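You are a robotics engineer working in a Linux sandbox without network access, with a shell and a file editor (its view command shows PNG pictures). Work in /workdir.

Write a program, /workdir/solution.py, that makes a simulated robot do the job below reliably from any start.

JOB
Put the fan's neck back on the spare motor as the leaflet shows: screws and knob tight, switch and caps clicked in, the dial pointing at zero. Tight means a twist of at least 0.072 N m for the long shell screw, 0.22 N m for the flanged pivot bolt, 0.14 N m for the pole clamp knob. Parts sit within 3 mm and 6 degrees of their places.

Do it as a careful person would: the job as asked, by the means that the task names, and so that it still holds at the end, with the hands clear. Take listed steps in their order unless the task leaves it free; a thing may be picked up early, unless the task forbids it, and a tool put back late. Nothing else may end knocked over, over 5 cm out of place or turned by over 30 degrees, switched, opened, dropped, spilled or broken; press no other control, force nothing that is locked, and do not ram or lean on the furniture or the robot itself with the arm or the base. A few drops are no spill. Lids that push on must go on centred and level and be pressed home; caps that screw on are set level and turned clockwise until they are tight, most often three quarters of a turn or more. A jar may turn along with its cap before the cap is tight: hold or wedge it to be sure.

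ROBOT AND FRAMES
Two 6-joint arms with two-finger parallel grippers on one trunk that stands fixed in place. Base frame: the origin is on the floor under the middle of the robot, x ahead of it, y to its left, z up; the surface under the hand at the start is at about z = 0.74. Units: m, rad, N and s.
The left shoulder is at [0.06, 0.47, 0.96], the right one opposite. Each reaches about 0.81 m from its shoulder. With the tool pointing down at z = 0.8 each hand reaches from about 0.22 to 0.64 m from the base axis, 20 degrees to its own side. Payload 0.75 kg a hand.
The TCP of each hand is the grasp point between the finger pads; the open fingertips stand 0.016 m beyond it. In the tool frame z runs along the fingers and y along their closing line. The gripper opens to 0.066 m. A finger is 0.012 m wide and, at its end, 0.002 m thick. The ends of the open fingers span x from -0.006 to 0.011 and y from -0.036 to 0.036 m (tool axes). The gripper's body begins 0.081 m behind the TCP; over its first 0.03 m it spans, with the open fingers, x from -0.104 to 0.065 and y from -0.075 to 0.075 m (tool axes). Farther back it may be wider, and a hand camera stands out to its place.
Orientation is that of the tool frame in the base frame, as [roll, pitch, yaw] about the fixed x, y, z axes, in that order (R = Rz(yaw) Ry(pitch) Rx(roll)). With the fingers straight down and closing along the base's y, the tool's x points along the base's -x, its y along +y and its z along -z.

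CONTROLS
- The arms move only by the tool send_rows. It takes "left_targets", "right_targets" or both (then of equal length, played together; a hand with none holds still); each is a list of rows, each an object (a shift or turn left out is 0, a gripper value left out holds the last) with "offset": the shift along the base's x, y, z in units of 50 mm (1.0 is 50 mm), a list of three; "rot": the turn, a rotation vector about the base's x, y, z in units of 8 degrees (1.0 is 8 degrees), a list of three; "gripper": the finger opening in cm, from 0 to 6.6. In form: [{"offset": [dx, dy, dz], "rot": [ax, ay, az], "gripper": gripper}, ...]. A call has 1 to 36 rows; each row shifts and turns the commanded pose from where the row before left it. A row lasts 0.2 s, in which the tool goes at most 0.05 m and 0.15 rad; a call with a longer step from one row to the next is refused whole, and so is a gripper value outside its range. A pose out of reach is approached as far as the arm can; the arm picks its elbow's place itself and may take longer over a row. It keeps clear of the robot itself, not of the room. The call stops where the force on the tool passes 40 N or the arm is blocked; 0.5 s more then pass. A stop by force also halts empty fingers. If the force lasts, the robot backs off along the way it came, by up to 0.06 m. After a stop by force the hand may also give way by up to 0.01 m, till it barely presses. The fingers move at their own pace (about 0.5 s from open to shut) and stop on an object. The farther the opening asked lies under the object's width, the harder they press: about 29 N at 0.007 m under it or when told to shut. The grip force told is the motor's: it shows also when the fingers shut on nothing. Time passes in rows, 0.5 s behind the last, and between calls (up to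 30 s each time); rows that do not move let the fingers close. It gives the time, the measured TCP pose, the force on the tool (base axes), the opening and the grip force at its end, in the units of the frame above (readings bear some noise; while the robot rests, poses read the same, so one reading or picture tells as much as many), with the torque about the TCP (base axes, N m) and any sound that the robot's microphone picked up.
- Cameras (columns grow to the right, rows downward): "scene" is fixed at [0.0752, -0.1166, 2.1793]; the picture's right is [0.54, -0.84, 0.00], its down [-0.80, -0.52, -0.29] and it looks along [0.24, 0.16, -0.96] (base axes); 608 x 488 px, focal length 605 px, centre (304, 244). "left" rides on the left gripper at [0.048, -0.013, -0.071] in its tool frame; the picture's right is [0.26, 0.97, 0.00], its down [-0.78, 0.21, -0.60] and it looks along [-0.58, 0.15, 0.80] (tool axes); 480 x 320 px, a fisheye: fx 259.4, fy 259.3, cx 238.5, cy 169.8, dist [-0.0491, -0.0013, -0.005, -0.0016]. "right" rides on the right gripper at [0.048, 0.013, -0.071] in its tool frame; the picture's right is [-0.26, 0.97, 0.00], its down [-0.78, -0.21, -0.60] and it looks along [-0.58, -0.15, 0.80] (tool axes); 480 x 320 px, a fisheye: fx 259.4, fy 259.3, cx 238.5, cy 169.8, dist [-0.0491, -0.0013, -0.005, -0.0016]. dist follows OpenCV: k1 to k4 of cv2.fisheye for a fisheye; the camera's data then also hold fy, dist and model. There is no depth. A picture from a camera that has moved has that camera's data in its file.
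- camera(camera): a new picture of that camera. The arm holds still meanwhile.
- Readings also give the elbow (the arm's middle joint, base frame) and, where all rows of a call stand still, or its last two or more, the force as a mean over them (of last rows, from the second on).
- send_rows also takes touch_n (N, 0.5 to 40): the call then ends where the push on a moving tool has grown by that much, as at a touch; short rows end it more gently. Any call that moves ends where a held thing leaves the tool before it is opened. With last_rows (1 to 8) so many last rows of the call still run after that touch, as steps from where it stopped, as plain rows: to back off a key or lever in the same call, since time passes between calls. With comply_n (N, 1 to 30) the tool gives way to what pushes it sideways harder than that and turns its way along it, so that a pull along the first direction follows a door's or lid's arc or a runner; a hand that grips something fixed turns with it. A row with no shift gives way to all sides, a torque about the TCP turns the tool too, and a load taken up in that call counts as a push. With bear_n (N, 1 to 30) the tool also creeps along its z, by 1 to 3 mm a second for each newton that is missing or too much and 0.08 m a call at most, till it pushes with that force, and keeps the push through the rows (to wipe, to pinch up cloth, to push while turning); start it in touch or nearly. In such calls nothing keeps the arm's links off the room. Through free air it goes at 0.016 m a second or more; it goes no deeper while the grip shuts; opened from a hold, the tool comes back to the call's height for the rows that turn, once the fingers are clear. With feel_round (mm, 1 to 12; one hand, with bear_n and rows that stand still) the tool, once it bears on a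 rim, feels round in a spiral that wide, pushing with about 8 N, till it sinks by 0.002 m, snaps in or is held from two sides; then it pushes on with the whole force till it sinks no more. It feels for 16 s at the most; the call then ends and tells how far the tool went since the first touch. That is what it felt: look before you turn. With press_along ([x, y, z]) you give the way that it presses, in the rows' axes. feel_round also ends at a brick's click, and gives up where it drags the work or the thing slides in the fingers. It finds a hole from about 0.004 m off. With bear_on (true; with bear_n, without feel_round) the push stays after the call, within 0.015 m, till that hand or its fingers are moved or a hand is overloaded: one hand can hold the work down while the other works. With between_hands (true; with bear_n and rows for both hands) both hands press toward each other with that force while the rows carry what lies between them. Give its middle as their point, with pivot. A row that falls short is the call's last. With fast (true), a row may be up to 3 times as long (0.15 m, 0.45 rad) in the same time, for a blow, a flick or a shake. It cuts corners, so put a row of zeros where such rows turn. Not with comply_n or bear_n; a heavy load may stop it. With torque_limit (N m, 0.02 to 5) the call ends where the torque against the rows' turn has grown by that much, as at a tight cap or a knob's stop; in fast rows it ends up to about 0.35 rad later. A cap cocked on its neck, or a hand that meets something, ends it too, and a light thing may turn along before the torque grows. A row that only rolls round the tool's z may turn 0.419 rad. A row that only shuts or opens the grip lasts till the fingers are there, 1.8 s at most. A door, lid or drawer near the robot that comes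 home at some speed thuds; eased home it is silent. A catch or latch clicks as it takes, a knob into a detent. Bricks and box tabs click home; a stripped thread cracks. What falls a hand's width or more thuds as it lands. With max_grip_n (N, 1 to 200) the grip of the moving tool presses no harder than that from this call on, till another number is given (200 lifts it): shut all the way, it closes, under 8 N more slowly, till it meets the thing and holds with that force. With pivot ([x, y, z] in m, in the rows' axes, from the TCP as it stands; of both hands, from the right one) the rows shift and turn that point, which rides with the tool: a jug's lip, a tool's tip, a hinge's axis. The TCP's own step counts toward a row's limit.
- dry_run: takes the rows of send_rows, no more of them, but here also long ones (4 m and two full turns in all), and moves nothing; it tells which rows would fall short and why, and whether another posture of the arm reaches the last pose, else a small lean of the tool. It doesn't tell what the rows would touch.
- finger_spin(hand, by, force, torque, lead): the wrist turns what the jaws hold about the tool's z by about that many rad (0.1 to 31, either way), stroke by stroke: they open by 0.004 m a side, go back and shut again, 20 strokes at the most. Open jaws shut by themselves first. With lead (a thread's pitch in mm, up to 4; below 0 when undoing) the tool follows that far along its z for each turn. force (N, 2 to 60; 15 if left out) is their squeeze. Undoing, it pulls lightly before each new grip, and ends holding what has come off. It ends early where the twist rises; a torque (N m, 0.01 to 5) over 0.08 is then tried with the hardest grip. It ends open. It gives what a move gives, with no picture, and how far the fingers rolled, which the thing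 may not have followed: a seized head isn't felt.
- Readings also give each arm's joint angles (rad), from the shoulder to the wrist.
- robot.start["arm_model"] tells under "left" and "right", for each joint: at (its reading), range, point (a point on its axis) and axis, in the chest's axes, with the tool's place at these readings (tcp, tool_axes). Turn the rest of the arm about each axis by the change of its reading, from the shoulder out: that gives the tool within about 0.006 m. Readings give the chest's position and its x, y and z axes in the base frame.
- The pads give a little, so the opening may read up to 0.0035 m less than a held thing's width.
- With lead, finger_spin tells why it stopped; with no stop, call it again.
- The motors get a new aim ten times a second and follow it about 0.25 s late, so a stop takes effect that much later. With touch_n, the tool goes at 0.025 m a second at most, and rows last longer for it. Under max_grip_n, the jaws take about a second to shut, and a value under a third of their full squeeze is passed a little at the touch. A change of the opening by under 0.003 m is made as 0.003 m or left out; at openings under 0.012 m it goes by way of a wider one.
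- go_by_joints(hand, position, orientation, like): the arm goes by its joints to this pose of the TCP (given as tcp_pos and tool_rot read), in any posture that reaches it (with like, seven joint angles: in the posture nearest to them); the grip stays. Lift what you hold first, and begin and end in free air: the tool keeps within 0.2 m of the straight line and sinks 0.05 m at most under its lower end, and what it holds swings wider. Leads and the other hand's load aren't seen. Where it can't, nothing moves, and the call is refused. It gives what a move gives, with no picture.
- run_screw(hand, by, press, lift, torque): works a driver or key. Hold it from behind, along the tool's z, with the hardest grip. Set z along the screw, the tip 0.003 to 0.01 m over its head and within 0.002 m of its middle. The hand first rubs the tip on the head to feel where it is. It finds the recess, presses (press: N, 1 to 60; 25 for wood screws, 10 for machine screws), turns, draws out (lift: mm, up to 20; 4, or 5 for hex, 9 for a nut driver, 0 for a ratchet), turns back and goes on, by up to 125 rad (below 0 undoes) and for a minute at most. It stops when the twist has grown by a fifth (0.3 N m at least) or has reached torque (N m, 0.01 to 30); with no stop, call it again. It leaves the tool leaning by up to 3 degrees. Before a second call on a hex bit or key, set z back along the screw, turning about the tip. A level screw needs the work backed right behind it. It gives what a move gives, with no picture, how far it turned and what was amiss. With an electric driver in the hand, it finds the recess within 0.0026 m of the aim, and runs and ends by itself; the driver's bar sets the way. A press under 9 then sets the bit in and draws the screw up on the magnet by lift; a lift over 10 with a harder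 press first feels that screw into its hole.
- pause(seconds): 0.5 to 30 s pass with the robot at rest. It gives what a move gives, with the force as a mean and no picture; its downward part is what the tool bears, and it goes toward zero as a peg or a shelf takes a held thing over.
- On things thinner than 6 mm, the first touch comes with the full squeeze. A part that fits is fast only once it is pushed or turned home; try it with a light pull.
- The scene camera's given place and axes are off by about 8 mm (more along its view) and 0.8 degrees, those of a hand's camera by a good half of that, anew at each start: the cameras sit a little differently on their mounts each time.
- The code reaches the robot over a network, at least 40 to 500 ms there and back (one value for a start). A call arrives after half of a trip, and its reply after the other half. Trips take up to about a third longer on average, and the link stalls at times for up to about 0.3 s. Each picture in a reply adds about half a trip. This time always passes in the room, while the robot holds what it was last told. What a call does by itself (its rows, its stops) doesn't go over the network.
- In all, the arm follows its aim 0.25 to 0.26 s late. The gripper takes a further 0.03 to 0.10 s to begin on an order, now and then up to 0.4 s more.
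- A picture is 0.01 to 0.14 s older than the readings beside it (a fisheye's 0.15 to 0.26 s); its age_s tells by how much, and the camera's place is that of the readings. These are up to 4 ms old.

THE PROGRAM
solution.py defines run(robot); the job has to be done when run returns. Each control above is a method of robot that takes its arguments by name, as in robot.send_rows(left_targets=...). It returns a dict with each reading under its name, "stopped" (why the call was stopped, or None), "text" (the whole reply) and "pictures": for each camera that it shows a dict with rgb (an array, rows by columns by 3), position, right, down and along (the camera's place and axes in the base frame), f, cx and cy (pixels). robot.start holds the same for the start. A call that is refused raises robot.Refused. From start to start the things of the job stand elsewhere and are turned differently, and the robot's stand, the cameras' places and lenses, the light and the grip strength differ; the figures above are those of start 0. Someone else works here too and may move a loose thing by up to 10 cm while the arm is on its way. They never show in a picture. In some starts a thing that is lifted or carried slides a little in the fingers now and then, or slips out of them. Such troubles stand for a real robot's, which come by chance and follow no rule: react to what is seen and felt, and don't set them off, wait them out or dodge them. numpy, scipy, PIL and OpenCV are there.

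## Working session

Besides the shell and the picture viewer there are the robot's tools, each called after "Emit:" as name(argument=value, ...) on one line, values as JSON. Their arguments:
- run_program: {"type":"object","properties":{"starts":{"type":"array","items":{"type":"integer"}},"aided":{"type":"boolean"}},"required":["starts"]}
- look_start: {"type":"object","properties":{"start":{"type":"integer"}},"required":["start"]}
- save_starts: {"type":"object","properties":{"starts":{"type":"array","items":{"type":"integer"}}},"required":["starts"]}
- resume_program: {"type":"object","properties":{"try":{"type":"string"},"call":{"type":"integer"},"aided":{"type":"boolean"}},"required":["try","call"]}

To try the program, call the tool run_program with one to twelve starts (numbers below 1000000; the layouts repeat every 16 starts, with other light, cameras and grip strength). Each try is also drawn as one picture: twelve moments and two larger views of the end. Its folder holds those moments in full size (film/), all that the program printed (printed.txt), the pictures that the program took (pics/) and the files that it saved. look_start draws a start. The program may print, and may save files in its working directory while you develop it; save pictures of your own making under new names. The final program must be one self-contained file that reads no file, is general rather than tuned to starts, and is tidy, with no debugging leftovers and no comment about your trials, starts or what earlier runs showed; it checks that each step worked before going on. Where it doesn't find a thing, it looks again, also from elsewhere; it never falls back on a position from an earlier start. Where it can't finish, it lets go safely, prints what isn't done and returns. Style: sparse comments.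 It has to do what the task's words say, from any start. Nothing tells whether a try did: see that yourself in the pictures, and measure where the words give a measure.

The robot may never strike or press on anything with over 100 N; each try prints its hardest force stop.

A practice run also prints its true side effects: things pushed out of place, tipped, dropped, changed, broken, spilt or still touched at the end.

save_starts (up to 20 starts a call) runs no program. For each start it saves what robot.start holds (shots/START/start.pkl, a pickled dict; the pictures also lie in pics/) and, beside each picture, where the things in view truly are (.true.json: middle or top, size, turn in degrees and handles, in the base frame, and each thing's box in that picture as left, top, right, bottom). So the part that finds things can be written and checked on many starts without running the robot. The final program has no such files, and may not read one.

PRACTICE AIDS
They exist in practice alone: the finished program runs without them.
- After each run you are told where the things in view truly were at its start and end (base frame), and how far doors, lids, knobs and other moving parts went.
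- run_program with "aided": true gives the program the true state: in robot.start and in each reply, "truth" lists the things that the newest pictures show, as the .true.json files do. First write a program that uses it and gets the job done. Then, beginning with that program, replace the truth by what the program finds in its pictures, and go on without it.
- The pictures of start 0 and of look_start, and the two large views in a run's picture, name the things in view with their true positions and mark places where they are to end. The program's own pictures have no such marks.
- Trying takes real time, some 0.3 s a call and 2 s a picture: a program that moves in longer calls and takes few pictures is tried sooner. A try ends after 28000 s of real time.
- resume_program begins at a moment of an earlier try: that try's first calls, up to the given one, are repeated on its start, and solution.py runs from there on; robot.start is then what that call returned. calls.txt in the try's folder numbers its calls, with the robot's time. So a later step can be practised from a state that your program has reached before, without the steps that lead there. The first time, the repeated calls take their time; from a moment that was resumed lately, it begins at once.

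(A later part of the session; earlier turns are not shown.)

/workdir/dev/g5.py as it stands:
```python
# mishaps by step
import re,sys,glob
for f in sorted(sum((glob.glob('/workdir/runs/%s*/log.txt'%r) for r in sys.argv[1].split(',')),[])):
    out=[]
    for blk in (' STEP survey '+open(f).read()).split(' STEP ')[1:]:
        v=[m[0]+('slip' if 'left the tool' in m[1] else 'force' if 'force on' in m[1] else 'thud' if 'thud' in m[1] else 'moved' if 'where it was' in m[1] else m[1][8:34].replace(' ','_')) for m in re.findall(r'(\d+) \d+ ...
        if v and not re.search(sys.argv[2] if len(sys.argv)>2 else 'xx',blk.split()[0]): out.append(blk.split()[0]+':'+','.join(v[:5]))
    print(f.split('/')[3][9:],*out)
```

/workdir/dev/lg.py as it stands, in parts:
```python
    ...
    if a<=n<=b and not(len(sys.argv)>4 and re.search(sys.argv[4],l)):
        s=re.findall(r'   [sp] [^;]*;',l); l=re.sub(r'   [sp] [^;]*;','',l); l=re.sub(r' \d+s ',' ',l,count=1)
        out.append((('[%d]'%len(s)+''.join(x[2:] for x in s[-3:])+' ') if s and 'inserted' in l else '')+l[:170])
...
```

Emit:
run_program(starts=[160,161,162,163,164,166,167,168,169,172,173,213], aided=true)

```text
start 160: the program ran to its end; ended at 1959 s after 1489 calls; force stops 0; side effects: none; picture: runs/040_start160/film.png
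truly, at the start (base frame, m): toothed tilt ring middle [0.457, -0.153, 0.744], turned -11.0 degrees; lower neck shell middle [0.422, 0.265, 0.757], turned -178.0 degrees; black capacitor middle [0.443, -0.033, 0.755], turned 148.0 degrees; orange terminal block middle [0.651, -0.177, 0.752], turned 129.0 degrees; black pole sleeve middle [0.282, 0.139, 0.756], turned 0.0 degrees; upper neck shell middle [0.369, 0.482, 0.758], turned 23.0 degrees; red fibre washer middle [0.305, -0.096, 0.742], turned -71.0 degrees; rotary speed switch middle [0.507, 0.049, 0.754], turned -71.0 degrees; flanged pivot bolt middle [0.441, 0.069, 0.747], turned 49.0 degrees; grey pivot cap middle [0.361, -0.179, 0.747], turned -90.0 degrees; pointer dial middle [0.364, -0.094, 0.751], turned -29.0 degrees; rubber cord bush middle [0.26, -0.222, 0.749], turned -77.0 degrees; pole clamp knob middle [0.555, -0.134, 0.769], turned -90.0 degrees; yellow cross screwdriver middle [0.519, -0.225, 0.848], turned 83.0 degrees
truly, at the end (base frame, m): toothed tilt ring middle [0.51, 0.13, 0.802], turned 95.0 degrees; lower neck shell middle [0.429, 0.129, 0.803], turned -90.0 degrees; upper neck shell middle [0.409, 0.129, 0.834], turned -90.0 degrees; long shell screw middle [0.438, 0.164, 0.827], turned -138.0 degrees; grey pivot cap middle [0.51, 0.13, 0.823], turned -15.0 degrees; pointer dial middle [0.438, 0.129, 0.858], turned -88.0 degrees; rubber cord bush middle [0.467, 0.129, 0.856], turned -27.0 degrees; pole clamp knob middle [0.358, 0.128, 0.85], turned -53.0 degrees; new propeller middle [0.368, -0.616, 0.757], turned -40.0 degrees; yellow cross screwdriver middle [0.519, -0.226, 0.848], turned 82.0 degrees; leaflet middle [0.703, 0.499, 0.873], turned -81.0 degrees

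start 161: the program ran to its end; ended at 1993 s after 1506 calls; force stops 0; side effects: none; picture: runs/040_start161/film.png
truly, at the start (base frame, m): toothed tilt ring middle [0.448, -0.105, 0.744], turned -165.0 degrees; lower neck shell middle [0.401, 0.296, 0.757], turned -85.0 degrees; black capacitor middle [0.558, 0.041, 0.755], turned 132.0 degrees; orange terminal block middle [0.471, 0.212, 0.752], turned 23.0 degrees; black pole sleeve middle [0.307, 0.102, 0.756], turned -17.0 degrees; upper neck shell middle [0.347, 0.461, 0.758], turned 145.0 degrees; red fibre washer middle [0.292, -0.098, 0.742], turned -89.0 degrees; rotary speed switch middle [0.479, -0.04, 0.771], turned -48.0 degrees; long shell screw middle [0.555, -0.042, 0.766], turned -90.0 degrees; long shell screw middle [0.555, -0.07, 0.766], turned -90.0 degrees; flanged pivot bolt middle [0.35, -0.188, 0.747], turned -29.0 degrees; grey pivot cap middle [0.451, -0.181, 0.747], turned 91.0 degrees; pointer dial middle [0.366, -0.121, 0.751], turned -176.0 degrees; rubber cord bush middle [0.457, 0.024, 0.749], turned -122.0 degrees; pole clamp knob middle [0.592, -0.212, 0.753], turned -6.0 degrees; yellow cross screwdriver middle [0.519, -0.225, 0.848], turned 83.0 degrees
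truly, at the end (base frame, m): toothed tilt ring middle [0.51, 0.13, 0.802], turned 54.0 degrees; lower neck shell middle [0.429, 0.131, 0.803], turned -91.0 degrees; black pole sleeve middle [0.363, 0.132, 0.816], turned -91.0 degrees; upper neck shell middle [0.409, 0.131, 0.834], turned -91.0 degrees; long shell screw middle [0.438, 0.166, 0.827], turned -152.0 degrees; grey pivot cap middle [0.51, 0.13, 0.823], turned 150.0 degrees; pointer dial middle [0.438, 0.131, 0.858], turned -90.0 degrees; rubber cord bush middle [0.467, 0.13, 0.856], turned -113.0 degrees; pole clamp knob middle [0.358, 0.133, 0.85], turned -46.0 degrees; new propeller middle [0.368, -0.616, 0.757], turned -40.0 degrees; yellow cross screwdriver middle [0.519, -0.223, 0.848], turned 56.0 degrees; leaflet middle [0.663, 0.468, 0.873], turned -89.0 degrees

start 162: the program ran to its end; ended at 1950 s after 1324 calls; force stops 0; side effects: none; picture: runs/040_start162/film.png
truly, at the start (base frame, m): toothed tilt ring middle [0.543, 0.132, 0.744], turned -62.0 degrees; lower neck shell middle [0.484, 0.416, 0.757], turned -75.0 degrees; black capacitor middle [0.344, -0.026, 0.755], turned -145.0 degrees; orange terminal block middle [0.395, -0.008, 0.752], turned 124.0 degrees; black pole sleeve middle [0.338, 0.413, 0.756], turned 9.0 degrees; upper neck shell middle [0.416, 0.599, 0.758], turned 66.0 degrees; red fibre washer middle [0.347, 0.028, 0.742], turned -106.0 degrees; rotary speed switch middle [0.462, 0.123, 0.754], turned -151.0 degrees; flanged pivot bolt middle [0.506, 0.143, 0.747], turned 95.0 degrees; grey pivot cap middle [0.447, -0.219, 0.747], turned -53.0 degrees; pointer dial middle [0.474, -0.054, 0.751], turned -176.0 degrees; rubber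 cord bush middle [0.27, 0.153, 0.749], turned -150.0 degrees; pole clamp knob middle [0.604, -0.101, 0.753], turned -80.0 degrees; yellow cross screwdriver middle [0.519, -0.125, 0.848], turned 83.0 degrees
truly, at the end (base frame, m): toothed tilt ring middle [0.51, 0.23, 0.802], turned -47.0 degrees; lower neck shell middle [0.43, 0.229, 0.803], turned -89.0 degrees; upper neck shell middle [0.409, 0.229, 0.834], turned -89.0 degrees; long shell screw middle [0.438, 0.264, 0.827], turned -86.0 degrees; grey pivot cap middle [0.51, 0.23, 0.823], turned 37.0 degrees; pointer dial middle [0.439, 0.229, 0.858], turned -89.0 degrees; rubber cord bush middle [0.467, 0.23, 0.856], turned -119.0 degrees; pole clamp knob middle [0.358, 0.228, 0.85], turned -150.0 degrees; new propeller middle [0.368, -0.516, 0.757], turned -40.0 degrees; cracked propeller middle [0.458, -0.829, 0.874], turned -70.0 degrees; small rear guard middle [0.465, -0.82, 0.855], turned -90.0 degrees; yellow cross screwdriver middle [0.522, -0.125, 0.848], turned 119.0 degrees

start 163: the program ran to its end; ended at 2639 s after 1628 calls; force stops 0; side effects: none; picture: runs/040_start163/film.png
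truly, at the start (base frame, m): toothed tilt ring middle [0.46, -0.199, 0.744], turned -86.0 degrees; lower neck shell middle [0.344, 0.428, 0.757], turned 116.0 degrees; black capacitor middle [0.279, 0.221, 0.755], turned -24.0 degrees; orange terminal block middle [0.409, 0.213, 0.752], turned -40.0 degrees; black pole sleeve middle [0.391, 0.043, 0.756], turned -176.0 degrees; upper neck shell middle [0.313, 0.626, 0.758], turned 71.0 degrees; red fibre washer middle [0.23, 0.034, 0.742], turned -117.0 degrees; rotary speed switch middle [0.426, 0.125, 0.754], turned 141.0 degrees; flanged pivot bolt middle [0.525, -0.015, 0.747], turned -140.0 degrees; grey pivot cap middle [0.384, -0.057, 0.747], turned -66.0 degrees; pointer dial middle [0.46, 0.033, 0.751], turned -77.0 degrees; rubber cord bush middle [0.297, 0.071, 0.749], turned 103.0 degrees; pole clamp knob middle [0.587, 0.036, 0.753], turned -15.0 degrees; yellow cross screwdriver middle [0.469, -0.075, 0.848], turned 83.0 degrees
truly, at the end (base frame, m): toothed tilt ring middle [0.46, 0.28, 0.802], turned 3.0 degrees; lower neck shell middle [0.379, 0.28, 0.803], turned -90.0 degrees; upper neck shell middle [0.358, 0.281, 0.834], turned -90.0 degrees; long shell screw middle [0.388, 0.245, 0.827], turned -105.0 degrees; grey pivot cap middle [0.46, 0.28, 0.823], turned -5.0 degrees; pointer dial middle [0.388, 0.28, 0.858], turned -92.0 degrees; rubber cord bush middle [0.416, 0.281, 0.856], turned 133.0 degrees; pole clamp knob middle [0.307, 0.281, 0.85], turned -39.0 degrees; new propeller middle [0.318, -0.466, 0.757], turned -40.0 degrees; cracked propeller middle [0.408, -0.779, 0.874], turned -70.0 degrees; small rear guard middle [0.415, -0.77, 0.855], turned -90.0 degrees; leaflet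 middle [0.613, 0.643, 0.873], turned -92.0 degrees; black guard pin middle [0.532, -0.77, 0.876], turned -90.0 degrees

start 164: the program ran to its end; ended at 1943 s after 1309 calls; force stops 0; side effects: none; picture: runs/040_start164/film.png
truly, at the start (base frame, m): toothed tilt ring middle [0.348, -0.101, 0.744], turned -146.0 degrees; lower neck shell middle [0.429, 0.473, 0.757], turned 18.0 degrees; black capacitor middle [0.301, 0.246, 0.755], turned -19.0 degrees; orange terminal block middle [0.466, -0.066, 0.752], turned -158.0 degrees; black pole sleeve middle [0.284, 0.352, 0.756], turned -16.0 degrees; upper neck shell middle [0.46, 0.652, 0.758], turned 91.0 degrees; red fibre washer middle [0.329, -0.028, 0.742], turned -75.0 degrees; rotary speed switch middle [0.482, 0.164, 0.754], turned -4.0 degrees; flanged pivot bolt middle [0.313, 0.07, 0.747], turned -145.0 degrees; grey pivot cap middle [0.411, 0.038, 0.747], turned 62.0 degrees; pointer dial middle [0.399, 0.107, 0.751], turned -79.0 degrees; rubber cord bush middle [0.532, 0.242, 0.749], turned -175.0 degrees; pole clamp knob middle [0.507, 0.113, 0.753], turned -10.0 degrees; yellow cross screwdriver middle [0.519, -0.025, 0.848], turned 83.0 degrees
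truly, at the end (base frame, m): toothed tilt ring middle [0.509, 0.33, 0.802], turned -75.0 degrees; lower neck shell middle [0.429, 0.331, 0.803], turned -91.0 degrees; upper neck shell middle [0.409, 0.331, 0.834], turned -91.0 degrees; long shell screw middle [0.438, 0.366, 0.827], turned -90.0 degrees; grey pivot cap middle [0.51, 0.33, 0.823], turned 120.0 degrees; pointer dial middle [0.438, 0.331, 0.858], turned -91.0 degrees; rubber cord bush middle [0.467, 0.331, 0.856], turned -165.0 degrees; pole clamp knob middle [0.358, 0.332, 0.85], turned -58.0 degrees; black guard pin middle [0.392, -0.61, 0.876], turned -90.0 degrees; new propeller middle [0.368, -0.416, 0.757], turned -40.0 degrees; cracked propeller middle [0.459, -0.729, 0.874], turned -70.0 degrees; small rear guard middle [0.465, -0.72, 0.855], turned -90.0 degrees; small guard nut middle [0.455, -0.72, 0.842], turned -90.0 degrees

start 166: the program ran to its end; ended at 2092 s after 1648 calls; force stops 0; side effects: none; picture: runs/040_start166/film.png
truly, at the start (base frame, m): toothed tilt ring middle [0.316, 0.069, 0.744], turned -115.0 degrees; lower neck shell middle [0.373, 0.45, 0.757], turned 99.0 degrees; black capacitor middle [0.268, 0.267, 0.755], turned -115.0 degrees; orange terminal block middle [0.455, -0.203, 0.752], turned 57.0 degrees; black pole sleeve middle [0.525, 0.158, 0.756], turned -43.0 degrees; upper neck shell middle [0.394, 0.613, 0.758], turned -6.0 degrees; red fibre washer middle [0.229, 0.063, 0.742], turned -56.0 degrees; rotary speed switch middle [0.416, 0.143, 0.754], turned -143.0 degrees; long shell screw middle [0.505, 0.108, 0.766], turned -90.0 degrees; long shell screw middle [0.505, 0.08, 0.766], turned -90.0 degrees; grey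 pivot cap middle [0.362, -0.182, 0.747], turned 143.0 degrees; pointer dial middle [0.409, 0.031, 0.751], turned -112.0 degrees; rubber cord bush middle [0.297, 0.158, 0.755], turned 26.0 degrees; pole clamp knob middle [0.443, 0.028, 0.759], turned -131.0 degrees; yellow cross screwdriver middle [0.469, -0.075, 0.848], turned 83.0 degrees
truly, at the end (base frame, m): toothed tilt ring middle [0.46, 0.281, 0.802], turned -56.0 degrees; lower neck shell middle [0.379, 0.281, 0.803], turned -91.0 degrees; black pole sleeve middle [0.315, 0.282, 0.816], turned 89.0 degrees; upper neck shell middle [0.358, 0.281, 0.834], turned -91.0 degrees; long shell screw middle [0.388, 0.316, 0.827], turned -97.0 degrees; grey pivot cap middle [0.46, 0.28, 0.823], turned -142.0 degrees; pointer dial middle [0.388, 0.281, 0.858], turned -91.0 degrees; rubber cord bush middle [0.416, 0.28, 0.856], turned 53.0 degrees; pole clamp knob middle [0.307, 0.282, 0.85], turned 5.0 degrees; black guard pin middle [0.341, -0.66, 0.876], turned -90.0 degrees; new propeller middle [0.318, -0.466, 0.757], turned -40.0 degrees; cracked propeller middle [0.408, -0.779, 0.874], turned -70.0 degrees; small rear guard middle [0.415, -0.77, 0.855], turned -90.0 degrees; small guard nut middle [0.405, -0.77, 0.842], turned -90.0 degrees; black guard pin middle [0.532, -0.77, 0.876], turned -90.0 degrees; leaflet middle [0.656, 0.647, 0.873], turned -102.0 degrees

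start 167: the program ran to its end; ended at 2322 s after 1450 calls; force stops 0; side effects: none; picture: runs/040_start167/film.png
truly, at the start (base frame, m): toothed tilt ring middle [0.298, 0.03, 0.744], turned -64.0 degrees; lower neck shell middle [0.412, 0.389, 0.757], turned 90.0 degrees; black capacitor middle [0.454, -0.03, 0.755], turned -50.0 degrees; orange terminal block middle [0.441, 0.087, 0.752], turned 76.0 degrees; black pole sleeve middle [0.396, 0.021, 0.756], turned 86.0 degrees; upper neck shell middle [0.439, 0.626, 0.758], turned -145.0 degrees; red fibre washer middle [0.271, -0.096, 0.742], turned -62.0 degrees; rotary speed switch middle [0.518, 0.112, 0.754], turned 90.0 degrees; long shell screw middle [0.555, 0.058, 0.766], turned -90.0 degrees; long shell screw middle [0.555, 0.03, 0.766], turned -90.0 degrees; flanged pivot bolt middle [0.408, 0.101, 0.755], turned -7.0 degrees; grey pivot cap middle [0.361, -0.043, 0.747], turned -80.0 degrees; pointer dial middle [0.458, -0.167, 0.751], turned 1.0 degrees; rubber cord bush middle [0.289, 0.131, 0.749], turned -165.0 degrees; pole clamp knob middle [0.644, -0.033, 0.753], turned 115.0 degrees; yellow cross screwdriver middle [0.519, -0.125, 0.848], turned 83.0 degrees
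truly, at the end (base frame, m): toothed tilt ring middle [0.51, 0.23, 0.802], turned -2.0 degrees; lower neck shell middle [0.429, 0.232, 0.803], turned -91.0 degrees; upper neck shell middle [0.409, 0.231, 0.834], turned -91.0 degrees; long shell screw middle [0.439, 0.267, 0.827], turned -92.0 degrees; grey pivot cap middle [0.51, 0.23, 0.823], turned -45.0 degrees; pointer dial middle [0.438, 0.232, 0.858], turned -91.0 degrees; rubber cord bush middle [0.467, 0.23, 0.856], turned -142.0 degrees; pole clamp knob middle [0.358, 0.232, 0.85], turned 98.0 degrees; new propeller middle [0.368, -0.516, 0.757], turned -40.0 degrees; black guard pin middle [0.391, -0.71, 0.876], turned -90.0 degrees; cracked propeller middle [0.458, -0.829, 0.874], turned -70.0 degrees; small rear guard middle [0.465, -0.82, 0.855], turned -90.0 degrees; small guard nut middle [0.455, -0.82, 0.842], turned -90.0 degrees; yellow cross screwdriver middle [0.519, -0.126, 0.848], turned 87.0 degrees

start 168: the program ran to its end; ended at 1847 s after 1459 calls; force stops 0; side effects: none; picture: runs/040_start168/film.png
truly, at the start (base frame, m): toothed tilt ring middle [0.298, -0.193, 0.744], turned -39.0 degrees; lower neck shell middle [0.359, 0.344, 0.757], turned 55.0 degrees; black capacitor middle [0.509, 0.315, 0.755], turned -6.0 degrees; orange terminal block middle [0.44, -0.035, 0.752], turned 152.0 degrees; black pole sleeve middle [0.622, 0.04, 0.756], turned 44.0 degrees; upper neck shell middle [0.349, 0.564, 0.758], turned 127.0 degrees; red fibre washer middle [0.266, -0.04, 0.742], turned -85.0 degrees; rotary speed switch middle [0.474, 0.119, 0.754], turned 52.0 degrees; long shell screw middle [0.555, 0.058, 0.766], turned -90.0 degrees;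 long shell screw middle [0.555, 0.03, 0.766], turned -90.0 degrees; flanged pivot bolt middle [0.317, -0.027, 0.747], turned 148.0 degrees; grey pivot cap middle [0.38, 0.023, 0.747], turned -152.0 degrees; pointer dial middle [0.531, -0.202, 0.751], turned -5.0 degrees; rubber cord bush middle [0.308, 0.013, 0.749], turned -105.0 degrees; pole clamp knob middle [0.497, -0.057, 0.753], turned 174.0 degrees; yellow cross screwdriver middle [0.519, -0.125, 0.848], turned 83.0 degrees
truly, at the end (base frame, m): toothed tilt ring middle [0.51, 0.23, 0.802], turned 4.0 degrees; lower neck shell middle [0.429, 0.23, 0.803], turned -90.0 degrees; black pole sleeve middle [0.364, 0.231, 0.816], turned 90.0 degrees; upper neck shell middle [0.409, 0.23, 0.834], turned -90.0 degrees; long shell screw middle [0.438, 0.265, 0.827], turned -92.0 degrees; grey pivot cap middle [0.51, 0.23, 0.823], turned -92.0 degrees; pointer dial middle [0.438, 0.23, 0.858], turned -90.0 degrees; rubber cord bush middle [0.467, 0.23, 0.856], turned -80.0 degrees; pole clamp knob middle [0.358, 0.231, 0.85], turned 120.0 degrees; new propeller middle [0.368, -0.516, 0.757], turned -40.0 degrees; cracked propeller middle [0.458, -0.829, 0.874], turned -70.0 degrees; small rear guard middle [0.465, -0.82, 0.855], turned -90.0 degrees; small guard nut middle [0.455, -0.82, 0.842], turned -90.0 degrees; yellow cross screwdriver middle [0.519, -0.126, 0.848], turned 74.0 degrees; leaflet middle [0.674, 0.61, 0.873], turned -96.0 degrees

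start 169: the program ran to its end; ended at 1721 s after 1364 calls; force stops 0; side effects: none; picture: runs/040_start169/film.png
truly, at the start (base frame, m): toothed tilt ring middle [0.367, -0.167, 0.744], turned 95.0 degrees; lower neck shell middle [0.396, 0.461, 0.757], turned -82.0 degrees; black capacitor middle [0.578, 0.051, 0.755], turned -94.0 degrees; orange terminal block middle [0.487, -0.168, 0.752], turned -123.0 degrees; black pole sleeve middle [0.356, 0.361, 0.756], turned 87.0 degrees; upper neck shell middle [0.419, 0.655, 0.758], turned -67.0 degrees; red fibre washer middle [0.328, -0.03, 0.742], turned -77.0 degrees; rotary speed switch middle [0.438, 0.2, 0.754], turned 4.0 degrees; long shell screw middle [0.505, 0.108, 0.766], turned -90.0 degrees; long shell screw middle [0.505, 0.08, 0.766], turned -90.0 degrees; flanged pivot bolt middle [0.264, -0.096, 0.747], turned 158.0 degrees; grey pivot cap middle [0.296, 0.083, 0.747], turned 63.0 degrees; pointer dial middle [0.425, 0.108, 0.751], turned -66.0 degrees; rubber cord bush middle [0.477, 0.011, 0.749], turned -108.0 degrees; pole clamp knob middle [0.578, -0.035, 0.753], turned 175.0 degrees; yellow cross screwdriver middle [0.469, -0.075, 0.848], turned 83.0 degrees
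truly, at the end (base frame, m): toothed tilt ring middle [0.46, 0.28, 0.802], turned 123.0 degrees; lower neck shell middle [0.38, 0.281, 0.803], turned -91.0 degrees; black pole sleeve middle [0.314, 0.282, 0.816], turned -91.0 degrees; upper neck shell middle [0.359, 0.282, 0.834], turned -91.0 degrees; long shell screw middle [0.389, 0.316, 0.827], turned -105.0 degrees; grey pivot cap middle [0.46, 0.28, 0.823], turned 123.0 degrees; pointer dial middle [0.388, 0.281, 0.858], turned -91.0 degrees; rubber cord bush middle [0.417, 0.28, 0.856], turned -81.0 degrees; pole clamp knob middle [0.308, 0.283, 0.85], turned -41.0 degrees; new propeller middle [0.318, -0.466, 0.757], turned -40.0 degrees; cracked propeller middle [0.408, -0.779, 0.874], turned -70.0 degrees; small rear guard middle [0.415, -0.77, 0.855], turned -90.0 degrees; black guard pin middle [0.532, -0.77, 0.876], turned -90.0 degrees; black guard pin middle [0.342, -0.88, 0.876], turned -90.0 degrees; leaflet middle [0.68, 0.601, 0.873], turned -100.0 degrees

start 172: the program ran to its end; ended at 3159 s after 2606 calls; force stops 0; side effects: neck bush is still touched; picture: runs/040_start172/film.png
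truly, at the start (base frame, m): toothed tilt ring middle [0.296, -0.024, 0.744], turned 44.0 degrees; lower neck shell middle [0.416, 0.333, 0.757], turned -118.0 degrees; black capacitor middle [0.49, -0.031, 0.755], turned -98.0 degrees; orange terminal block middle [0.303, 0.2, 0.752], turned 54.0 degrees; black pole sleeve middle [0.628, 0.032, 0.756], turned -171.0 degrees; upper neck shell middle [0.361, 0.579, 0.758], turned -83.0 degrees; red fibre washer middle [0.38, -0.013, 0.742], turned -93.0 degrees; rotary speed switch middle [0.498, 0.118, 0.754], turned 153.0 degrees; flanged pivot bolt middle [0.321, 0.035, 0.749], turned -100.0 degrees; grey pivot cap middle [0.442, -0.158, 0.747], turned -41.0 degrees; pointer dial middle [0.404, -0.072, 0.751], turned -119.0 degrees; rubber cord bush middle [0.403, -0.266, 0.749], turned -106.0 degrees; pole clamp knob middle [0.638, -0.11, 0.753], turned -64.0 degrees; yellow cross screwdriver middle [0.519, -0.175, 0.848], turned 83.0 degrees
truly, at the end (base frame, m): toothed tilt ring middle [0.51, 0.18, 0.802], turned 106.0 degrees; lower neck shell middle [0.429, 0.179, 0.803], turned -89.0 degrees; black capacitor middle [0.41, 0.178, 0.811], turned -89.0 degrees; orange terminal block middle [0.465, 0.179, 0.808], turned 91.0 degrees; black pole sleeve middle [0.361, 0.177, 0.816], turned 91.0 degrees; upper neck shell middle [0.414, 0.198, 0.844], turned -116.0 degrees; red fibre washer middle [0.51, 0.179, 0.818], turned -56.0 degrees; rotary speed switch middle [0.438, 0.179, 0.827], turned -89.0 degrees; long shell screw middle [0.451, 0.312, 0.743], turned -7.0 degrees; long shell screw middle [0.439, 0.067, 0.743], turned 20.0 degrees; grey pivot cap middle [0.442, -0.158, 0.747], turned -41.0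 degrees; pointer dial middle [0.404, -0.072, 0.751], turned -119.0 degrees; rubber cord bush middle [0.469, 0.182, 0.868], turned -47.0 degrees; pole clamp knob middle [0.638, -0.11, 0.753], turned -64.0 degrees; new propeller middle [0.368, -0.566, 0.757], turned -40.0 degrees; black guard pin middle [0.391, -0.76, 0.876], turned -90.0 degrees
FAILED screw1 the left shell screw isn't where it was
FAILED screw2 the right shell screw isn't where it was
et('mark',s.n)>CFG.get('calls',260): raise SystemExit('limit')
                                                                                             ^^^^^^^^^^^^^^^^^^^^^^^^^
SystemExit: limit

start 173: the program ran to its end; ended at 2283 s after 1704 calls; force stops 2, the hardest at 128 N; side effects: none; picture: runs/040_start173/film.png
truly, at the start (base frame, m): toothed tilt ring middle [0.695, -0.307, 0.744], turned -5.0 degrees; lower neck shell middle [0.494, 0.167, 0.757], turned -82.0 degrees; black capacitor middle [0.384, -0.395, 0.755], turned 152.0 degrees; orange terminal block middle [0.328, 0.12, 0.752], turned 139.0 degrees; black pole sleeve middle [0.663, -0.205, 0.756], turned -48.0 degrees; upper neck shell middle [0.404, 0.382, 0.758], turned 144.0 degrees; red fibre washer middle [0.334, -0.329, 0.742], turned -103.0 degrees; rotary speed switch middle [0.484, -0.085, 0.754], turned -2.0 degrees; long shell screw middle [0.555, -0.142, 0.766], turned -90.0 degrees; long shell screw middle [0.555, -0.17, 0.766], turned -90.0 degrees; flanged pivot bolt middle [0.66, -0.267, 0.747], turned -81.0 degrees; grey pivot cap middle [0.385, -0.244, 0.747], turned 70.0 degrees; pointer dial middle [0.5, -0.264, 0.751], turned 38.0 degrees; rubber cord bush middle [0.521, -0.136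, 0.749], turned 126.0 degrees; pole clamp knob middle [0.482, -0.19, 0.753], turned 154.0 degrees; yellow cross screwdriver middle [0.519, -0.325, 0.848], turned 83.0 degrees
truly, at the end (base frame, m): toothed tilt ring middle [0.51, 0.03, 0.802], turned -21.0 degrees; lower neck shell middle [0.429, 0.031, 0.803], turned -91.0 degrees; black pole sleeve middle [0.363, 0.033, 0.816], turned 89.0 degrees; upper neck shell middle [0.408, 0.031, 0.834], turned -91.0 degrees; rotary speed switch middle [0.438, 0.031, 0.827], turned -91.0 degrees; long shell screw middle [0.438, 0.066, 0.827], turned -36.0 degrees; long shell screw middle [0.437, -0.004, 0.827], turned -74.0 degrees; grey pivot cap middle [0.51, 0.03, 0.823], turned -39.0 degrees; pointer dial middle [0.438, 0.031, 0.858], turned -90.0 degrees; rubber cord bush middle [0.466, 0.03, 0.856], turned 171.0 degrees; pole clamp knob middle [0.357, 0.032, 0.85], turned 179.0 degrees; yellow cross screwdriver middle [0.522, -0.323, 0.848], turned 121.0 degrees; new propeller middle [0.368, -0.716, 0.757], turned -40.0 degrees

start 213: the program ran to its end; ended at 468 s after 223 calls; force stops 4, the hardest at 56 N; side effects: none; picture: runs/040_start213/film.png
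truly, at the start (base frame, m): toothed tilt ring middle [0.304, -0.081, 0.744], turned 172.0 degrees; lower neck shell middle [0.396, 0.304, 0.757], turned -92.0 degrees; black capacitor middle [0.427, -0.306, 0.755], turned 100.0 degrees; orange terminal block middle [0.515, 0.048, 0.752], turned 177.0 degrees; black pole sleeve middle [0.31, 0.212, 0.756], turned 105.0 degrees; upper neck shell middle [0.43, 0.453, 0.758], turned 58.0 degrees; red fibre washer middle [0.322, -0.14, 0.747], turned -113.0 degrees; rotary speed switch middle [0.474, -0.047, 0.754], turned 62.0 degrees; flanged pivot bolt middle [0.376, 0.124, 0.757], turned -104.0 degrees; grey pivot cap middle [0.399, -0.101, 0.747], turned -168.0 degrees; pointer dial middle [0.435, -0.234, 0.751], turned -80.0 degrees; rubber cord bush middle [0.483, -0.139, 0.749], turned -112.0 degrees; pole clamp knob middle [0.632, -0.196, 0.753], turned 147.0 degrees; yellow cross screwdriver middle [0.519, -0.225, 0.848], turned 83.0 degrees
truly, at the end (base frame, m): toothed tilt ring middle [0.51, 0.13, 0.802], turned -143.0 degrees; lower neck shell middle [0.396, 0.304, 0.757], turned -92.0 degrees; black capacitor middle [0.427, -0.306, 0.755], turned 100.0 degrees; orange terminal block middle [0.515, 0.048, 0.752], turned 177.0 degrees; black pole sleeve middle [0.31, 0.212, 0.756], turned 105.0 degrees; upper neck shell middle [0.43, 0.453, 0.758], turned 58.0 degrees; red fibre washer middle [0.322, -0.14, 0.747], turned -113.0 degrees; rotary speed switch middle [0.474, -0.047, 0.754], turned 62.0 degrees; long shell screw middle [0.555, -0.042, 0.766], turned -90.0 degrees; long shell screw middle [0.555, -0.07, 0.766], turned -90.0 degrees; flanged pivot bolt middle [0.4, 0.164, 0.757],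 turned -154.0 degrees; grey pivot cap middle [0.399, -0.101, 0.747], turned -168.0 degrees; pointer dial middle [0.435, -0.234, 0.751], turned -80.0 degrees; rubber cord bush middle [0.483, -0.139, 0.749], turned -112.0 degrees; pole clamp knob middle [0.632, -0.196, 0.753], turned 147.0 degrees; new propeller middle [0.368, -0.616, 0.757], turned -40.0 degrees
FAILED lower the left arm was stopped
```

```bash
cd /workdir/dev; python g5.py 040 | cut -c1-400; grep -n -B12 -A6 "force on" ../runs/040_start173/log.txt | sed 's/   [sp] [^;]*;//g' | cut -c1-220 | head -70
```

```text
160
161 ring:116the_tilt_ring_isn't_in_the,143slip lower:207slip
162
163 capacitor:450the_capacitor_doesn't_lie_ sleeve:531slip upper:597slip bolt:1089the_pivot_bolt_isn't_in_th
164 ring:75moved
166 bolt:834the_pivot_bolt_isn't_in_th knob:1453the_clamp_knob_doesn't_lie
167 knob:1214the_clamp_knob_doesn't_lie
168 bush:1169moved
169 washer:742the_washer_isn't_in_the_fi
172 sleeve:306slip,342there_is_no_clear_way upper:439slip screw1:686moved,739the_left_shell_screw_doesn turn_screw1:896something_is_in_the_hand's turn_screw1:959the_left_shell_screw_isn't,1054moved,1054moved screw2:1154moved,1259the_right_shell_screw_does,1338moved,1400the_right_shell_screw_isn',1491thud bush:2350something_is_in_the_hand's
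173 ring:84moved turn_screw1:544slip,551slip bolt:1040force,1094force,1097slip turn_bolt:1200slip
213 lower:135the_pivot_bolt_isn't_in_th,157force,180force,199force,217force
262-992 1369s inserted -0.5,0.7,-1.1 rot 0.3,-0.1,0.0 F -1.7,1.6,4.8 w 26.0 z 94.1
263-996 1373s refine washer n 191 score 0.55 moved -0.0,1.3,-0.1 -0.0,0.4,-0.0 est-true -0.0,0.3,-0.1 tilt 0/0 yaw -45/-58.0
264-996 1373s refine washer n 191 score 0.57 moved -0.7,1.7,1.3 -0.4,2.5,-0.0 est-true -0.7,0.7,1.2 tilt 3/0 yaw -45/-58.0
265-996 1373s RESULT washer est-true 0.0,-1.0,-0.0 tilt 0/0 yaw -0/-58.0
266-996 1373s STEP bolt real 1403 cpu 83
267-996 1373s route pivot bolt 1.25 right direct tilt 34 slope 0 w 21 open 28
268-1002 1394s refine pivot bolt n 151 score 0.38 moved -0.2,0.1,-0.1 0.2,-0.1,0.7 est-true -0.2,0.8,0.2 tilt 71/72 yaw -55/-81.0
269-1010 1402s settled 0.2,0.4,5.1 rot 0.6,-0.5,-0.4 F 8.6,4.1,-3.7 w 36.6 z 24.8
270-1015 1407s gripped -1.5,-2.0,-1.0 rot -0.1,0.4,-0.8 F -6.1,-3.6,2.8 w 19.5 z 18.8
271-1017 1408s grasp pivot bolt n 148 score 0.33 moved 0.7,0.9,0.8 0.2,-2.5,2.8 est-true 0.9,0.2,1.2 tilt 73/72 yaw -58/-80.0
272-1020 1416s grasp pivot bolt n 149 score 0.32 moved -0.1,0.4,-0.1 2.1,0.4,-0.0 est-true 0.4,-1.0,0.3 tilt 2/2 yaw -121/-140.0
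273-1031 1427s settled 2.0,-0.4,3.5 rot -0.3,-1.7,0.2 F -8.5,-7.2,-1.8 w 19.5 z 120.6
274:1040 1435s TEXT stopped in row 2 (right hand): the force on the tool passed its limit at 128 N (the readings are from after the stop); the commanded pose is now the measured one
275-1041 1436s TROUBLE the right arm was stopped
276-1044 1439s grasp pivot bolt n 150 score 0.29 moved -0.2,-0.3,-1.3 2.0,0.4,0.0 est-true 1.1,-0.4,0.4 tilt 1/1 yaw -120/-94.0
277-1048 1452s settled 0.5,3.3,5.1 rot 1.1,-0.7,0.0 F -6.9,-9.2,4.9 w 19.5 z 22.7
278-1056 1460s refine pivot bolt n 123 score 0.41 moved -0.9,-0.2,0.0 -0.0,1.0,-2.8 est-true 0.4,0.3,-0.1 tilt 71/71 yaw -130/-59.0
279-1056 1460s route pivot bolt 1.13 right direct tilt 34 slope 1 w 21 open 28
280-1059 1468s refine pivot bolt n 153 score 0.41 moved -0.2,0.1,-0.0 -0.1,-0.3,0.8 est-true 0.1,0.4,-0.1 tilt 71/71 yaw -130/-59.0
281-1062 1472s settled -0.0,1.0,6.0 rot 0.9,-0.4,-0.1 F 0.4,0.1,-2.4 w 36.9 z 25.6
282-1067 1476s gripped -1.3,-0.2,0.3 rot -0.3,0.5,-0.3 F -7.7,-9.8,4.5 w 19.5 z 19.6
283-1069 1478s grasp pivot bolt n 146 score 0.40 moved 0.2,-0.7,0.2 -1.1,-0.3,1.0 est-true -0.0,0.2,0.7 tilt 72/71 yaw -132/-59.0
284-1072 1484s grasp pivot bolt n 146 score 0.27 moved 0.1,-0.2,0.1 -0.3,-0.7,-0.0 est-true -0.3,-0.0,0.3 tilt 1/3 yaw -120/-94.0
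285-1083 1494s settled -0.1,0.5,-1.8 rot -0.7,-0.4,-0.0 F 9.2,8.9,-1.8 w 19.5 z 114.9
286:1094 1506s TEXT stopped (right hand): the force on the tool passed its limit at 98 N (the readings are from after the stop); the commanded pose is now the measured one
287-1095 1507s TROUBLE the right arm was stopped
288-1097 1510s TEXT stopped in row 5 (right hand): the held thing left the tool; the commanded pose is now the measured one
289-1098 1511s TROUBLE the right arm was stopped
290-1103 1516s refine pivot bolt n 135 score 0.46 moved -0.1,-0.2,5.2 0.1,0.0,-0.0 est-true -0.1,-0.2,0.1 tilt 0/0 yaw -120/31.0
291-1103 1516s refine pivot bolt n 135 score 0.54 moved -0.4,-0.6,5.5 2.0,-0.0,-0.0 est-true -0.4,-0.6,0.5 tilt 2/0 yaw -120/31.0
292-1103 1516s STEP turn_bolt real 1505 cpu 99
```

```bash
cd /workdir; cat src/d_arm.py
```

```text
# ---------------------------------------------------------------- an arm

DOWN = turn(EY, 180)
PAD = np.array([3.0, 0, 13.0]) * MM
TIP = np.array([0, 0, 15.4]) * MM
WIDEST = 66 * MM
REACH = 0.6
# A joint hangs by SAG, trails its aim by PLAY in the way it last moved, and gives by 1 / STIFFNESS under a torque.
SAG = np.array([0, 20.0, 8.0, 0, 1.0, 0]) * 1e-3
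PLAY = np.array([2.5, 15.0, 6.0, 3.0, 3.5, 3.0]) * 1e-3
LEEWAY = np.array([0.05, 0.003, 0.05, 0.05, 0.05, 0.05])
TICK = 1.6e-3
STIFFNESS = np.array([200.0, 430, 430, 100, 100, 50])
ROLL_STIFFNESS = 9.3
# Doubt about the arm's base, its joints' zeros and the camera's mount.
DOUBT = np.r_[np.array([20, 20, 7]) * MM, np.array([0.4, 0.4, 2, 0.6, 0.6, 0.6, 2.5, 2.5, 2.5]) * DEG, [3.5 * MM] * 3, [0.45 * DEG] * 3]
FINGERS = {side: finger_shape(side) for side in (1, -1)}
FAT_FINGERS = {side: finger_shape(side, 0.9) for side in (1, -1)}


class Trouble(Exception):
    """A step went otherwise than planned."""


def spun(axis, angles):
    """Rotations about one coordinate axis, as a stack of poses."""
    i, j = (axis + 1) % 3, (axis + 2) % 3
    T = np.zeros(np.shape(angles) + (4, 4)) + np.eye(4)
    T[..., i, i] = T[..., j, j] = np.cos(angles)
    T[..., j, i] = np.sin(angles)
    T[..., i, j] = -T[..., j, i]
    return T


def small_log(T):
    w = [T[..., 2, 1] - T[..., 1, 2], T[..., 0, 2] - T[..., 2, 0], T[..., 1, 0] - T[..., 0, 1]]
    return np.concatenate([T[..., :3, 3], np.stack(w, -1) / 2], -1)


def lifted(T, height):
    return pose(EZ * height) @ T


def between(A, B, share):
    return pose(A[:3, 3] + share * (B[:3, 3] - A[:3, 3]), rot(share * rotvec(B[:3, :3] @ A[:3, :3].T)) @ A[:3, :3])


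class Arm:
    """Kinematics, calibration and motion. Poses are true ones; joint values are as the motors read them."""

    def __init__(self, robot, side):
        self.robot, self.side = robot, side
        model, chest = robot.start["arm_model"][side], np.array(robot.start["chest position"])
        self.shoulder, elbow, wrist = np.array(model["point"])[[1, 3, 5]] + chest
        tool = pose(model["tcp"] + chest, np.array(model["tool_axes"]).T)
        self.links = norm(elbow - self.shoulder), norm(wrist - elbow), norm(tool[:3, 3] - wrist)
        self.forget()
        real = [0, 1, 3, 4, 5, 6]
        q = self.nominal_joints(tool)
        self.signs = np.sign((self.jacobian(q)[3:].T * np.array(model["axis"])[real]).sum(1))
        self.zeros = q - self.signs * np.array(model["at"])[real]
        self.limits = np.sort(self.zeros + self.signs * np.array(model["range"])[real].T, 0) + [[1], [-1]] * LEEWAY
        self.read(robot.start)
        self.lens = Picture(robot.start["pictures"][side])
        self.mount = inv(self.nominal(self.q)) @ self.lens.T
        self.aim, self.way, self.lag = self.q, np.zeros(6), -SAG
        self.held, self.grasp, self.clicked = None, None, False

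    # kinematics

    def chain(self, q):
        """Frames at the elbow, the wrist and the tool."""
        upper, fore, hand = (pose(EX * length) for length in self.links)
        elbow = pose(self.shoulder) @ spun(2, q[..., 0]) @ spun(1, q[..., 1]) @ upper
        wrist = elbow @ spun(1, q[..., 2]) @ fore
        return elbow, wrist, wrist @ spun(0, q[..., 3]) @ spun(1, q[..., 4]) @ spun(0, q[..., 5]) @ (hand @ spun(1, np.pi / 2))

    def nominal(self, q):
        return self.chain(q)[2]

    def nominal_joints(self, T):
        upper, fore, hand = self.links
        v = T[..., :3, 3] - hand * T[..., :3, 2] - self.shoulder
        waist = np.arctan2(v[..., 1], v[..., 0])
        elbow = np.arccos(np.clip(((v * v).sum(-1) - upper ** 2 - fore ** 2) / (2 * upper * fore), -1, 1))
        shoulder = -np.arctan2(v[..., 2], np.hypot(v[..., 0], v[..., 1])) - np.arctan2(fore * np.sin(elbow), upper + fore * np.cos(elbow))
        M = spun(1, -shoulder - elbow) @ spun(2, -waist) @ T @ spun(1, -np.pi / 2)
        wrist = np.arctan2(M[..., 1, 0], -M[..., 2, 0]), np.arccos(np.clip(M[..., 0, 0], -1, 1)), np.arctan2(M[..., 0, 1], M[..., 0, 2])
        return np.stack([waist, shoulder, elbow, *wrist], -1)

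    def base(self, errors):
        return pose(self.shoulder) @ exp(errors[:6]) @ pose(-self.shoulder)

    def true(self, q, errors=None):
        errors = self.errors if errors is None else errors
        return self.base(errors) @ self.nominal(q + errors[6:12])

    def joints(self, T):
        return self.nominal_joints(inv(self.base(self.errors)) @ T) - self.errors[6:12]

    def stretch(self, q):
        upper, fore, _ = self.links
        return np.sqrt(upper ** 2 + fore ** 2 + 2 * upper * fore * np.cos(q[..., 2]))

    def unsteadiness(self, q):
        """The nearer the arm is to being straight, the more its elbow jitters."""
        return 8 * np.exp((self.stretch(q) - REACH) / (30 * MM))

    def allows(self, q):
        within = ((q > self.limits[0]) & (q < self.limits[1])).all(-1)
        return within & (self.stretch(q) < REACH) & (self.stretch(q) > 0.17) & (q[..., 4] > 0.2) & (np.abs(q[..., [0, 3]]) < 1.9).all(-1)

    def jacobian(self, q, point=(0, 0, 0)):
        """How a point of the tool moves and turns with each joint, in the room's axes."""
        T = self.true(q + np.vstack([np.zeros(6), np.eye(6) * 1e-6])) @ pose(point)
        return adjoint(pose(R=T[0, :3, :3])) @ small_log(inv(T[0]) @ T[1:]).T / 1e-6

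    @property
    def tool(self):
        return self.true(self.q)

    @property
    def load(self):
        """Points of the held part in the tool's frame."""
        return np.zeros((0, 3)) if self.held is None else apply(self.grasp, self.held.points)

    # calibration

    def forget(self):
        self.errors, self.doubt, self.sightings = np.zeros(18), np.diag(DOUBT ** 2), []

    def eye(self, q, errors=None):
        """The camera's pose in the room, or without joint values in the tool's frame."""
        errors = self.errors if errors is None else errors
        mount = self.mount @ exp(errors[12:])
        return mount if q is None else self.true(q, errors) @ mount

    def eye_jacobian(self, q):
        back = np.linalg.inv(self.eye(q))
        return np.stack([small_log(back @ self.eye(q, self.errors + e)) for e in np.eye(18) * 1e-6], -1) / 1e-6

    def compare(self, picture, shape, T, others, carried=False, **search):
        """Fits a shape whose pose T is known, in the room or on the tool, within the doubt about the camera."""
        A, J = adjoint(inv(T) @ picture.T), self.eye_jacobian(None if carried else picture.q)
        return Fit(shape, T, A @ (2 * J @ self.doubt @ J.T + spread(0.4, 0.12)) @ A.T, [picture], others, **search)

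    def learn(self, picture, T, fit, carried=False):
        """Takes a good fit as a measurement of where the camera truly is."""
        if fit.count < 60 or fit.score < 0.27:
            return False
        q, A = None if carried else picture.q, adjoint(inv(fit.T) @ picture.T)
        information = 0.3 * A.T @ fit.information @ A
        information = np.linalg.solve(np.eye(6) + information @ spread(0.15, 0.05), information)
        self.sightings.append((q, self.eye(q) @ inv(picture.T) @ T @ inv(fit.T) @ picture.T, information))
        self.calibrate()
        self.place(picture)
        return True

    def recentre(self):
        """Shifts and turns all sightings so that the arm's base stands at its own place; returns that change."""
        change = inv(self.base(self.errors * np.isin(range(18), (0, 1, 5))))
        self.sightings = [(q, T if q is None else change @ T, information) for q, T, information in self.sightings]
        self.calibrate()
        return change

    def calibrate(self):
        groups = [[s for s in self.sightings if (s[0] is None) == carried] for carried in (False, True)]
        for _ in range(3):
            H, b = np.diag(DOUBT ** -2), -self.errors / DOUBT ** 2
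            for group in filter(None, groups):
                q, seen, information = zip(*group)
                q = None if q[0] is None else np.array(q)
                miss = small_log(np.linalg.inv(self.eye(q)) @ np.array(seen))
                J = np.broadcast_to(self.eye_jacobian(q), (len(miss), 6, 18))
                chi = np.einsum("ni,nij,nj->n", miss, information, miss)
                weighted = J.transpose(0, 2, 1) @ (np.array(information) / np.sqrt(1 + chi / 8)[:, None, None])
                H, b = H + (weighted @ J).sum(0), b + (weighted @ miss[..., None]).sum(0)[:, 0]
            self.doubt = np.linalg.inv(H)
            self.errors = self.errors + self.doubt @ b

    def place(self, picture):
        picture.T = self.eye(picture.q)
        back = inv(self.eye(None))
        picture.blockers[:2] = [(FAT_FINGERS[s], back @ pose(EY * s * picture.width / 2)) for s in (1, -1)]

    def picture(self):
        picture = Picture(self.robot.camera(camera=self.side)["pictures"][self.side])
        picture.q, picture.width, picture.arm = self.q, self.width, self
        self.place(picture)
        return picture

    def sight_fingers(self, picture):
        solids = [Hull(s.corners / MM + [0, side * picture.width / MM / 2, 0], i == 0)
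                  for side in (1, -1) for i, s in enumerate(FINGERS[side].solids)]
        picture.blockers = []
        fit = self.compare(picture, Shape(solids), self.true(picture.q), [], carried=True, **WIDE_SEARCH)
        self.learn(picture, self.true(picture.q), fit, carried=True)
        self.place(picture)

    # motion

    def read(self, reply):
        self.q = self.zeros + self.signs * np.delete(reply[self.side + "_joint angles"], 2)
        self.width = reply[self.side + "_width"]
        self.force, self.torque = np.array(reply[self.side + "_contact_force"]), np.array(reply[self.side + "_ft_torque"])

    def aim_for(self, q, way=0):
        """The aim under which the joints come to rest at q, having moved a given way; the shoulder's load grows with reach."""
        load = np.ones(6)
        load[1] = (self.links[0] * np.cos(q[1]) + self.links[1] * np.cos(q[1] + q[2])) / 0.48
        return q + (self.lag + PLAY * way) * load

    def jump(self, q, mend=True):
        """Goes by the joints, after which the aim is known exactly, whereas rows let it drift."""
        T = self.nominal(q)
        angles = np.arctan2(T[2, 1], T[2, 2]), -np.arcsin(T[2, 0]), np.arctan2(T[1, 0], T[0, 0])
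        like = np.insert((q - self.zeros) * self.signs, 2, 0)
        self.moved(q, self.robot.go_by_joints(hand=self.side, position=T[:3, 3].tolist(), orientation=np.array(angles).tolist(),
                                              like=like.tolist()), mend)

    def moved(self, aim, reply, mend=True):
        self.read(reply)
        self.aim = aim
        self.clicked |= any(line.startswith("heard") and ("snap" in line or "click" in line) for line in reply["text"].splitlines())
        if reply["stopped"]:
            self.aim, self.way = self.q, np.zeros(6)
            if mend:
                with contextlib.suppress(self.robot.Refused):
                    self.jump(self.aim_for(self.q), mend=False)
            raise Trouble(f"the {self.side} arm was stopped")

    def play(self, aims, opening=None, fast=False):
        """Sends joint aims as rows."""
        steps = []
        for a, b in zip([self.aim, *aims], aims):
            way = log(inv(self.nominal(a)) @ self.nominal(b))
            steps += list(np.linspace(a, b, 2 + int(max(norm(way[:3]) / 0.048, norm(way[3:]) / (0.42 if fast else 0.145))))[1:])
        for first in range(0, len(steps), 36):
            part = np.array(steps[first:first + 36])
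            T = self.nominal(np.vstack([self.aim, part]))
            rows = [{"offset": ((B[:3, 3] - A[:3, 3]) / 0.05).round(9).tolist(),
                     "rot": (rotvec(B[:3, :3] @ A[:3, :3].T) / (8 * DEG)).round(9).tolist()} for A, B in zip(T, T[1:])]
            if opening is not None:
                rows[0]["gripper"] = float(np.clip(opening * 100, 0, 6.6))
            self.moved(part[-1], self.robot.send_rows(**{self.side + "_targets": rows}, fast=fast))

    def follow(self, path, opening=None, rest=0, free=True):
        """Moves the joints along a path. In free air, what they fall short by is made up for in later moves."""
        aims, start = [], self.q
        for before, q in zip([start, *path], path):
            self.way = np.clip(self.way + (q - before) / 0.0005, -1, 1)
            aims.append(self.aim_for(q, self.way))
        self.play(aims + aims[-1:] * rest, opening)
        if free:
            short = (path[-1] - self.q) * (np.abs(self.q - start) > 0.006)
            self.lag = np.clip(self.lag + 0.2 * short, -SAG - PLAY, -SAG + PLAY)

    def nudge(self, step, relax=False, ticks=1):
        """A small step of some joints; one that sticks gets a further tick each time. Relaxed, the others don't creep."""
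        way = np.sign(step)
        change = way * np.maximum(way * (self.aim_for(self.q + step, 0.85 * way) - self.aim), ticks * TICK)
        if relax:
            change = np.where(way, change, self.aim_for(self.q) - self.aim)
        self.way = np.where(way, way, self.way * (not relax))
        try:
            self.jump(self.aim + change)
        except self.robot.Refused:
            note("refused")
            self.play([self.aim + change])

    def grip(self, opening):
        self.play([self.aim], opening)

    def roll(self, by, point=TIP):
        """Rolls the hand clockwise about the line from the wrist through a point of the tool."""
        axis = unit(point + EZ * self.links[2])
        q = self.joints(self.tool @ np.array([about(point, axis * a) for a in np.linspace(0, by, 2 + int(abs(by) / 0.34))]))
        self.play(list(self.aim + np.unwrap(q, axis=0)[1:] - q[0]), fast=True)

    def twist(self):
        """The torque with which the hand rolls clockwise, from how far it trails its aim."""
        return (self.aim[5] - self.q[5]) * ROLL_STIFFNESS

    def paced(self, a, b):
        """A straight way in joint space, cut into rows."""
        shares = np.linspace(0, 1, 41)
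        T = self.nominal(a + shares[:, None] * (b - a))
        steps = small_log(np.linalg.inv(T[:-1]) @ T[1:])
        time = np.r_[0, np.cumsum(np.maximum(np.linalg.norm(steps[:, :3], axis=1) / 0.032, np.linalg.norm(steps[:, 3:], axis=1) / 0.1))]
        return list(a + np.interp(np.linspace(0, time[-1], int(time[-1]) + 2)[1:], time, shares)[:, None] * (b - a))

    def glide(self, T, pace=6 * MM, **how):
        """Moves the tool in a straight line."""
        start = self.tool
        way = log(inv(start) @ T)
        n = 1 + int(max(norm(way[:3]) / pace, norm(way[3:]) / 0.08))
        path = self.joints(np.array([between(start, T, (i + 1) / n) for i in range(n)]))
        if (self.stretch(path) > REACH + 4 * MM).any() or np.abs(np.diff([self.q, *path], axis=0)).max() > 1:
            raise Trouble("that lies out of reach")
        self.follow(list(path), **how)

    def settle(self, T, point=PAD, within=0.45 * MM, height=None, tries=9):
        """Sets the wrist so that the shoulder alone, in going down, takes a point of the tool to its place in T.

        With a tolerance for the height, the elbow takes it there instead, which it does in finer steps.
        """
        joints = [1 if height is None else 2, 3, 4, 5]
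        for left in range(tries, -1, -1):
            miss = apply(T, point) - apply(self.tool, point)
            twist = rotvec(T[:3, :3] @ self.tool[:3, :3].T)[2]
            J = self.jacobian(self.q, point)[[0, 1, 2, 5]]
            if height is not None and (abs(miss[2]) < height or left < tries / 2):
                miss[2] = 0
            step, A = np.zeros(6), J[:, joints]
            step[joints] = np.linalg.solve(A.T @ A + 0.01 ** 2 * np.eye(4), A.T @ np.r_[miss, twist])
            off = np.abs(step) * np.r_[0, 0, 0, np.linalg.norm(J[:2, 3:5], axis=0), 0.045] / within
            off[2] = 0 if height is None else abs(miss[2]) / height
            if off.max() < 1 or not left:
                return
            if left < tries - 1 and angle(self.tool[:3, 2], T[:3, 2]) > 5:
                raise Trouble("something is in the hand's way")
            step *= off >= 1
            if 0 < abs(step[3]) < 0.005:
                step[0], step[3] = step[3] * (J[:2, 3] @ J[:2, 0]) / (J[:2, 0] @ J[:2, 0]), 0
            self.nudge(step, relax=True)

    def trim(self, T, point=PAD, within=1 * MM):
        """Brings all joints to their values for T, till a point of the tool is in its place."""
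        for _ in range(6):
            step = self.joints(T) - self.q
            if norm(apply(T, point) - apply(self.tool, point)) < within or np.abs(step).max() < 1.5 * TICK:
                return
            self.nudge(step * (np.abs(step) > 1.5 * TICK), relax=True)

    def draw_out(self, height, step):
        """Lifts a thing out of a narrow hole, each joint aiming only a little ahead, so that it doesn't wedge."""
        T = self.tool
        for _ in range(40):
            risen = max(self.height(T), 0)
            if risen > height:
                return
            way = self.joints(lifted(T, 1.2 * risen + step)) - self.q
            self.nudge(way * (np.abs(way) > TICK), relax=True)
            note("sink", self, T, PAD)
        raise Trouble("it sticks in its hole")

    def rise(self, height, point=PAD):
        """Lifts the tool by the shoulder alone."""
        T = lifted(self.tool, height)
        for _ in range(6):
            if self.height(T, point) < -0.25 * height:
                self.nudge(np.eye(6)[1] * self.height(T, point) / -self.jacobian(self.q, point)[2, 1], ticks=2)

    def height(self, T, point=PAD):
        return (apply(self.tool, point) - apply(T, point))[2]

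    def bears(self):
        return self.force[2] > 8

    def dip(self, T, point=PAD, ticks=1):
        """Lowers the tool by the shoulder till it bears or is down at T; tells how far above T it is then."""
        for _ in range(14):
            left = self.height(T, point)
            if left < 0.6 * MM or self.bears():
                break
            self.nudge(np.eye(6)[1] * min(left, 3 * MM) / -self.jacobian(self.q, point)[2, 1], ticks=ticks)
            note("sink", self, T, point)
        return self.height(T, point)
```

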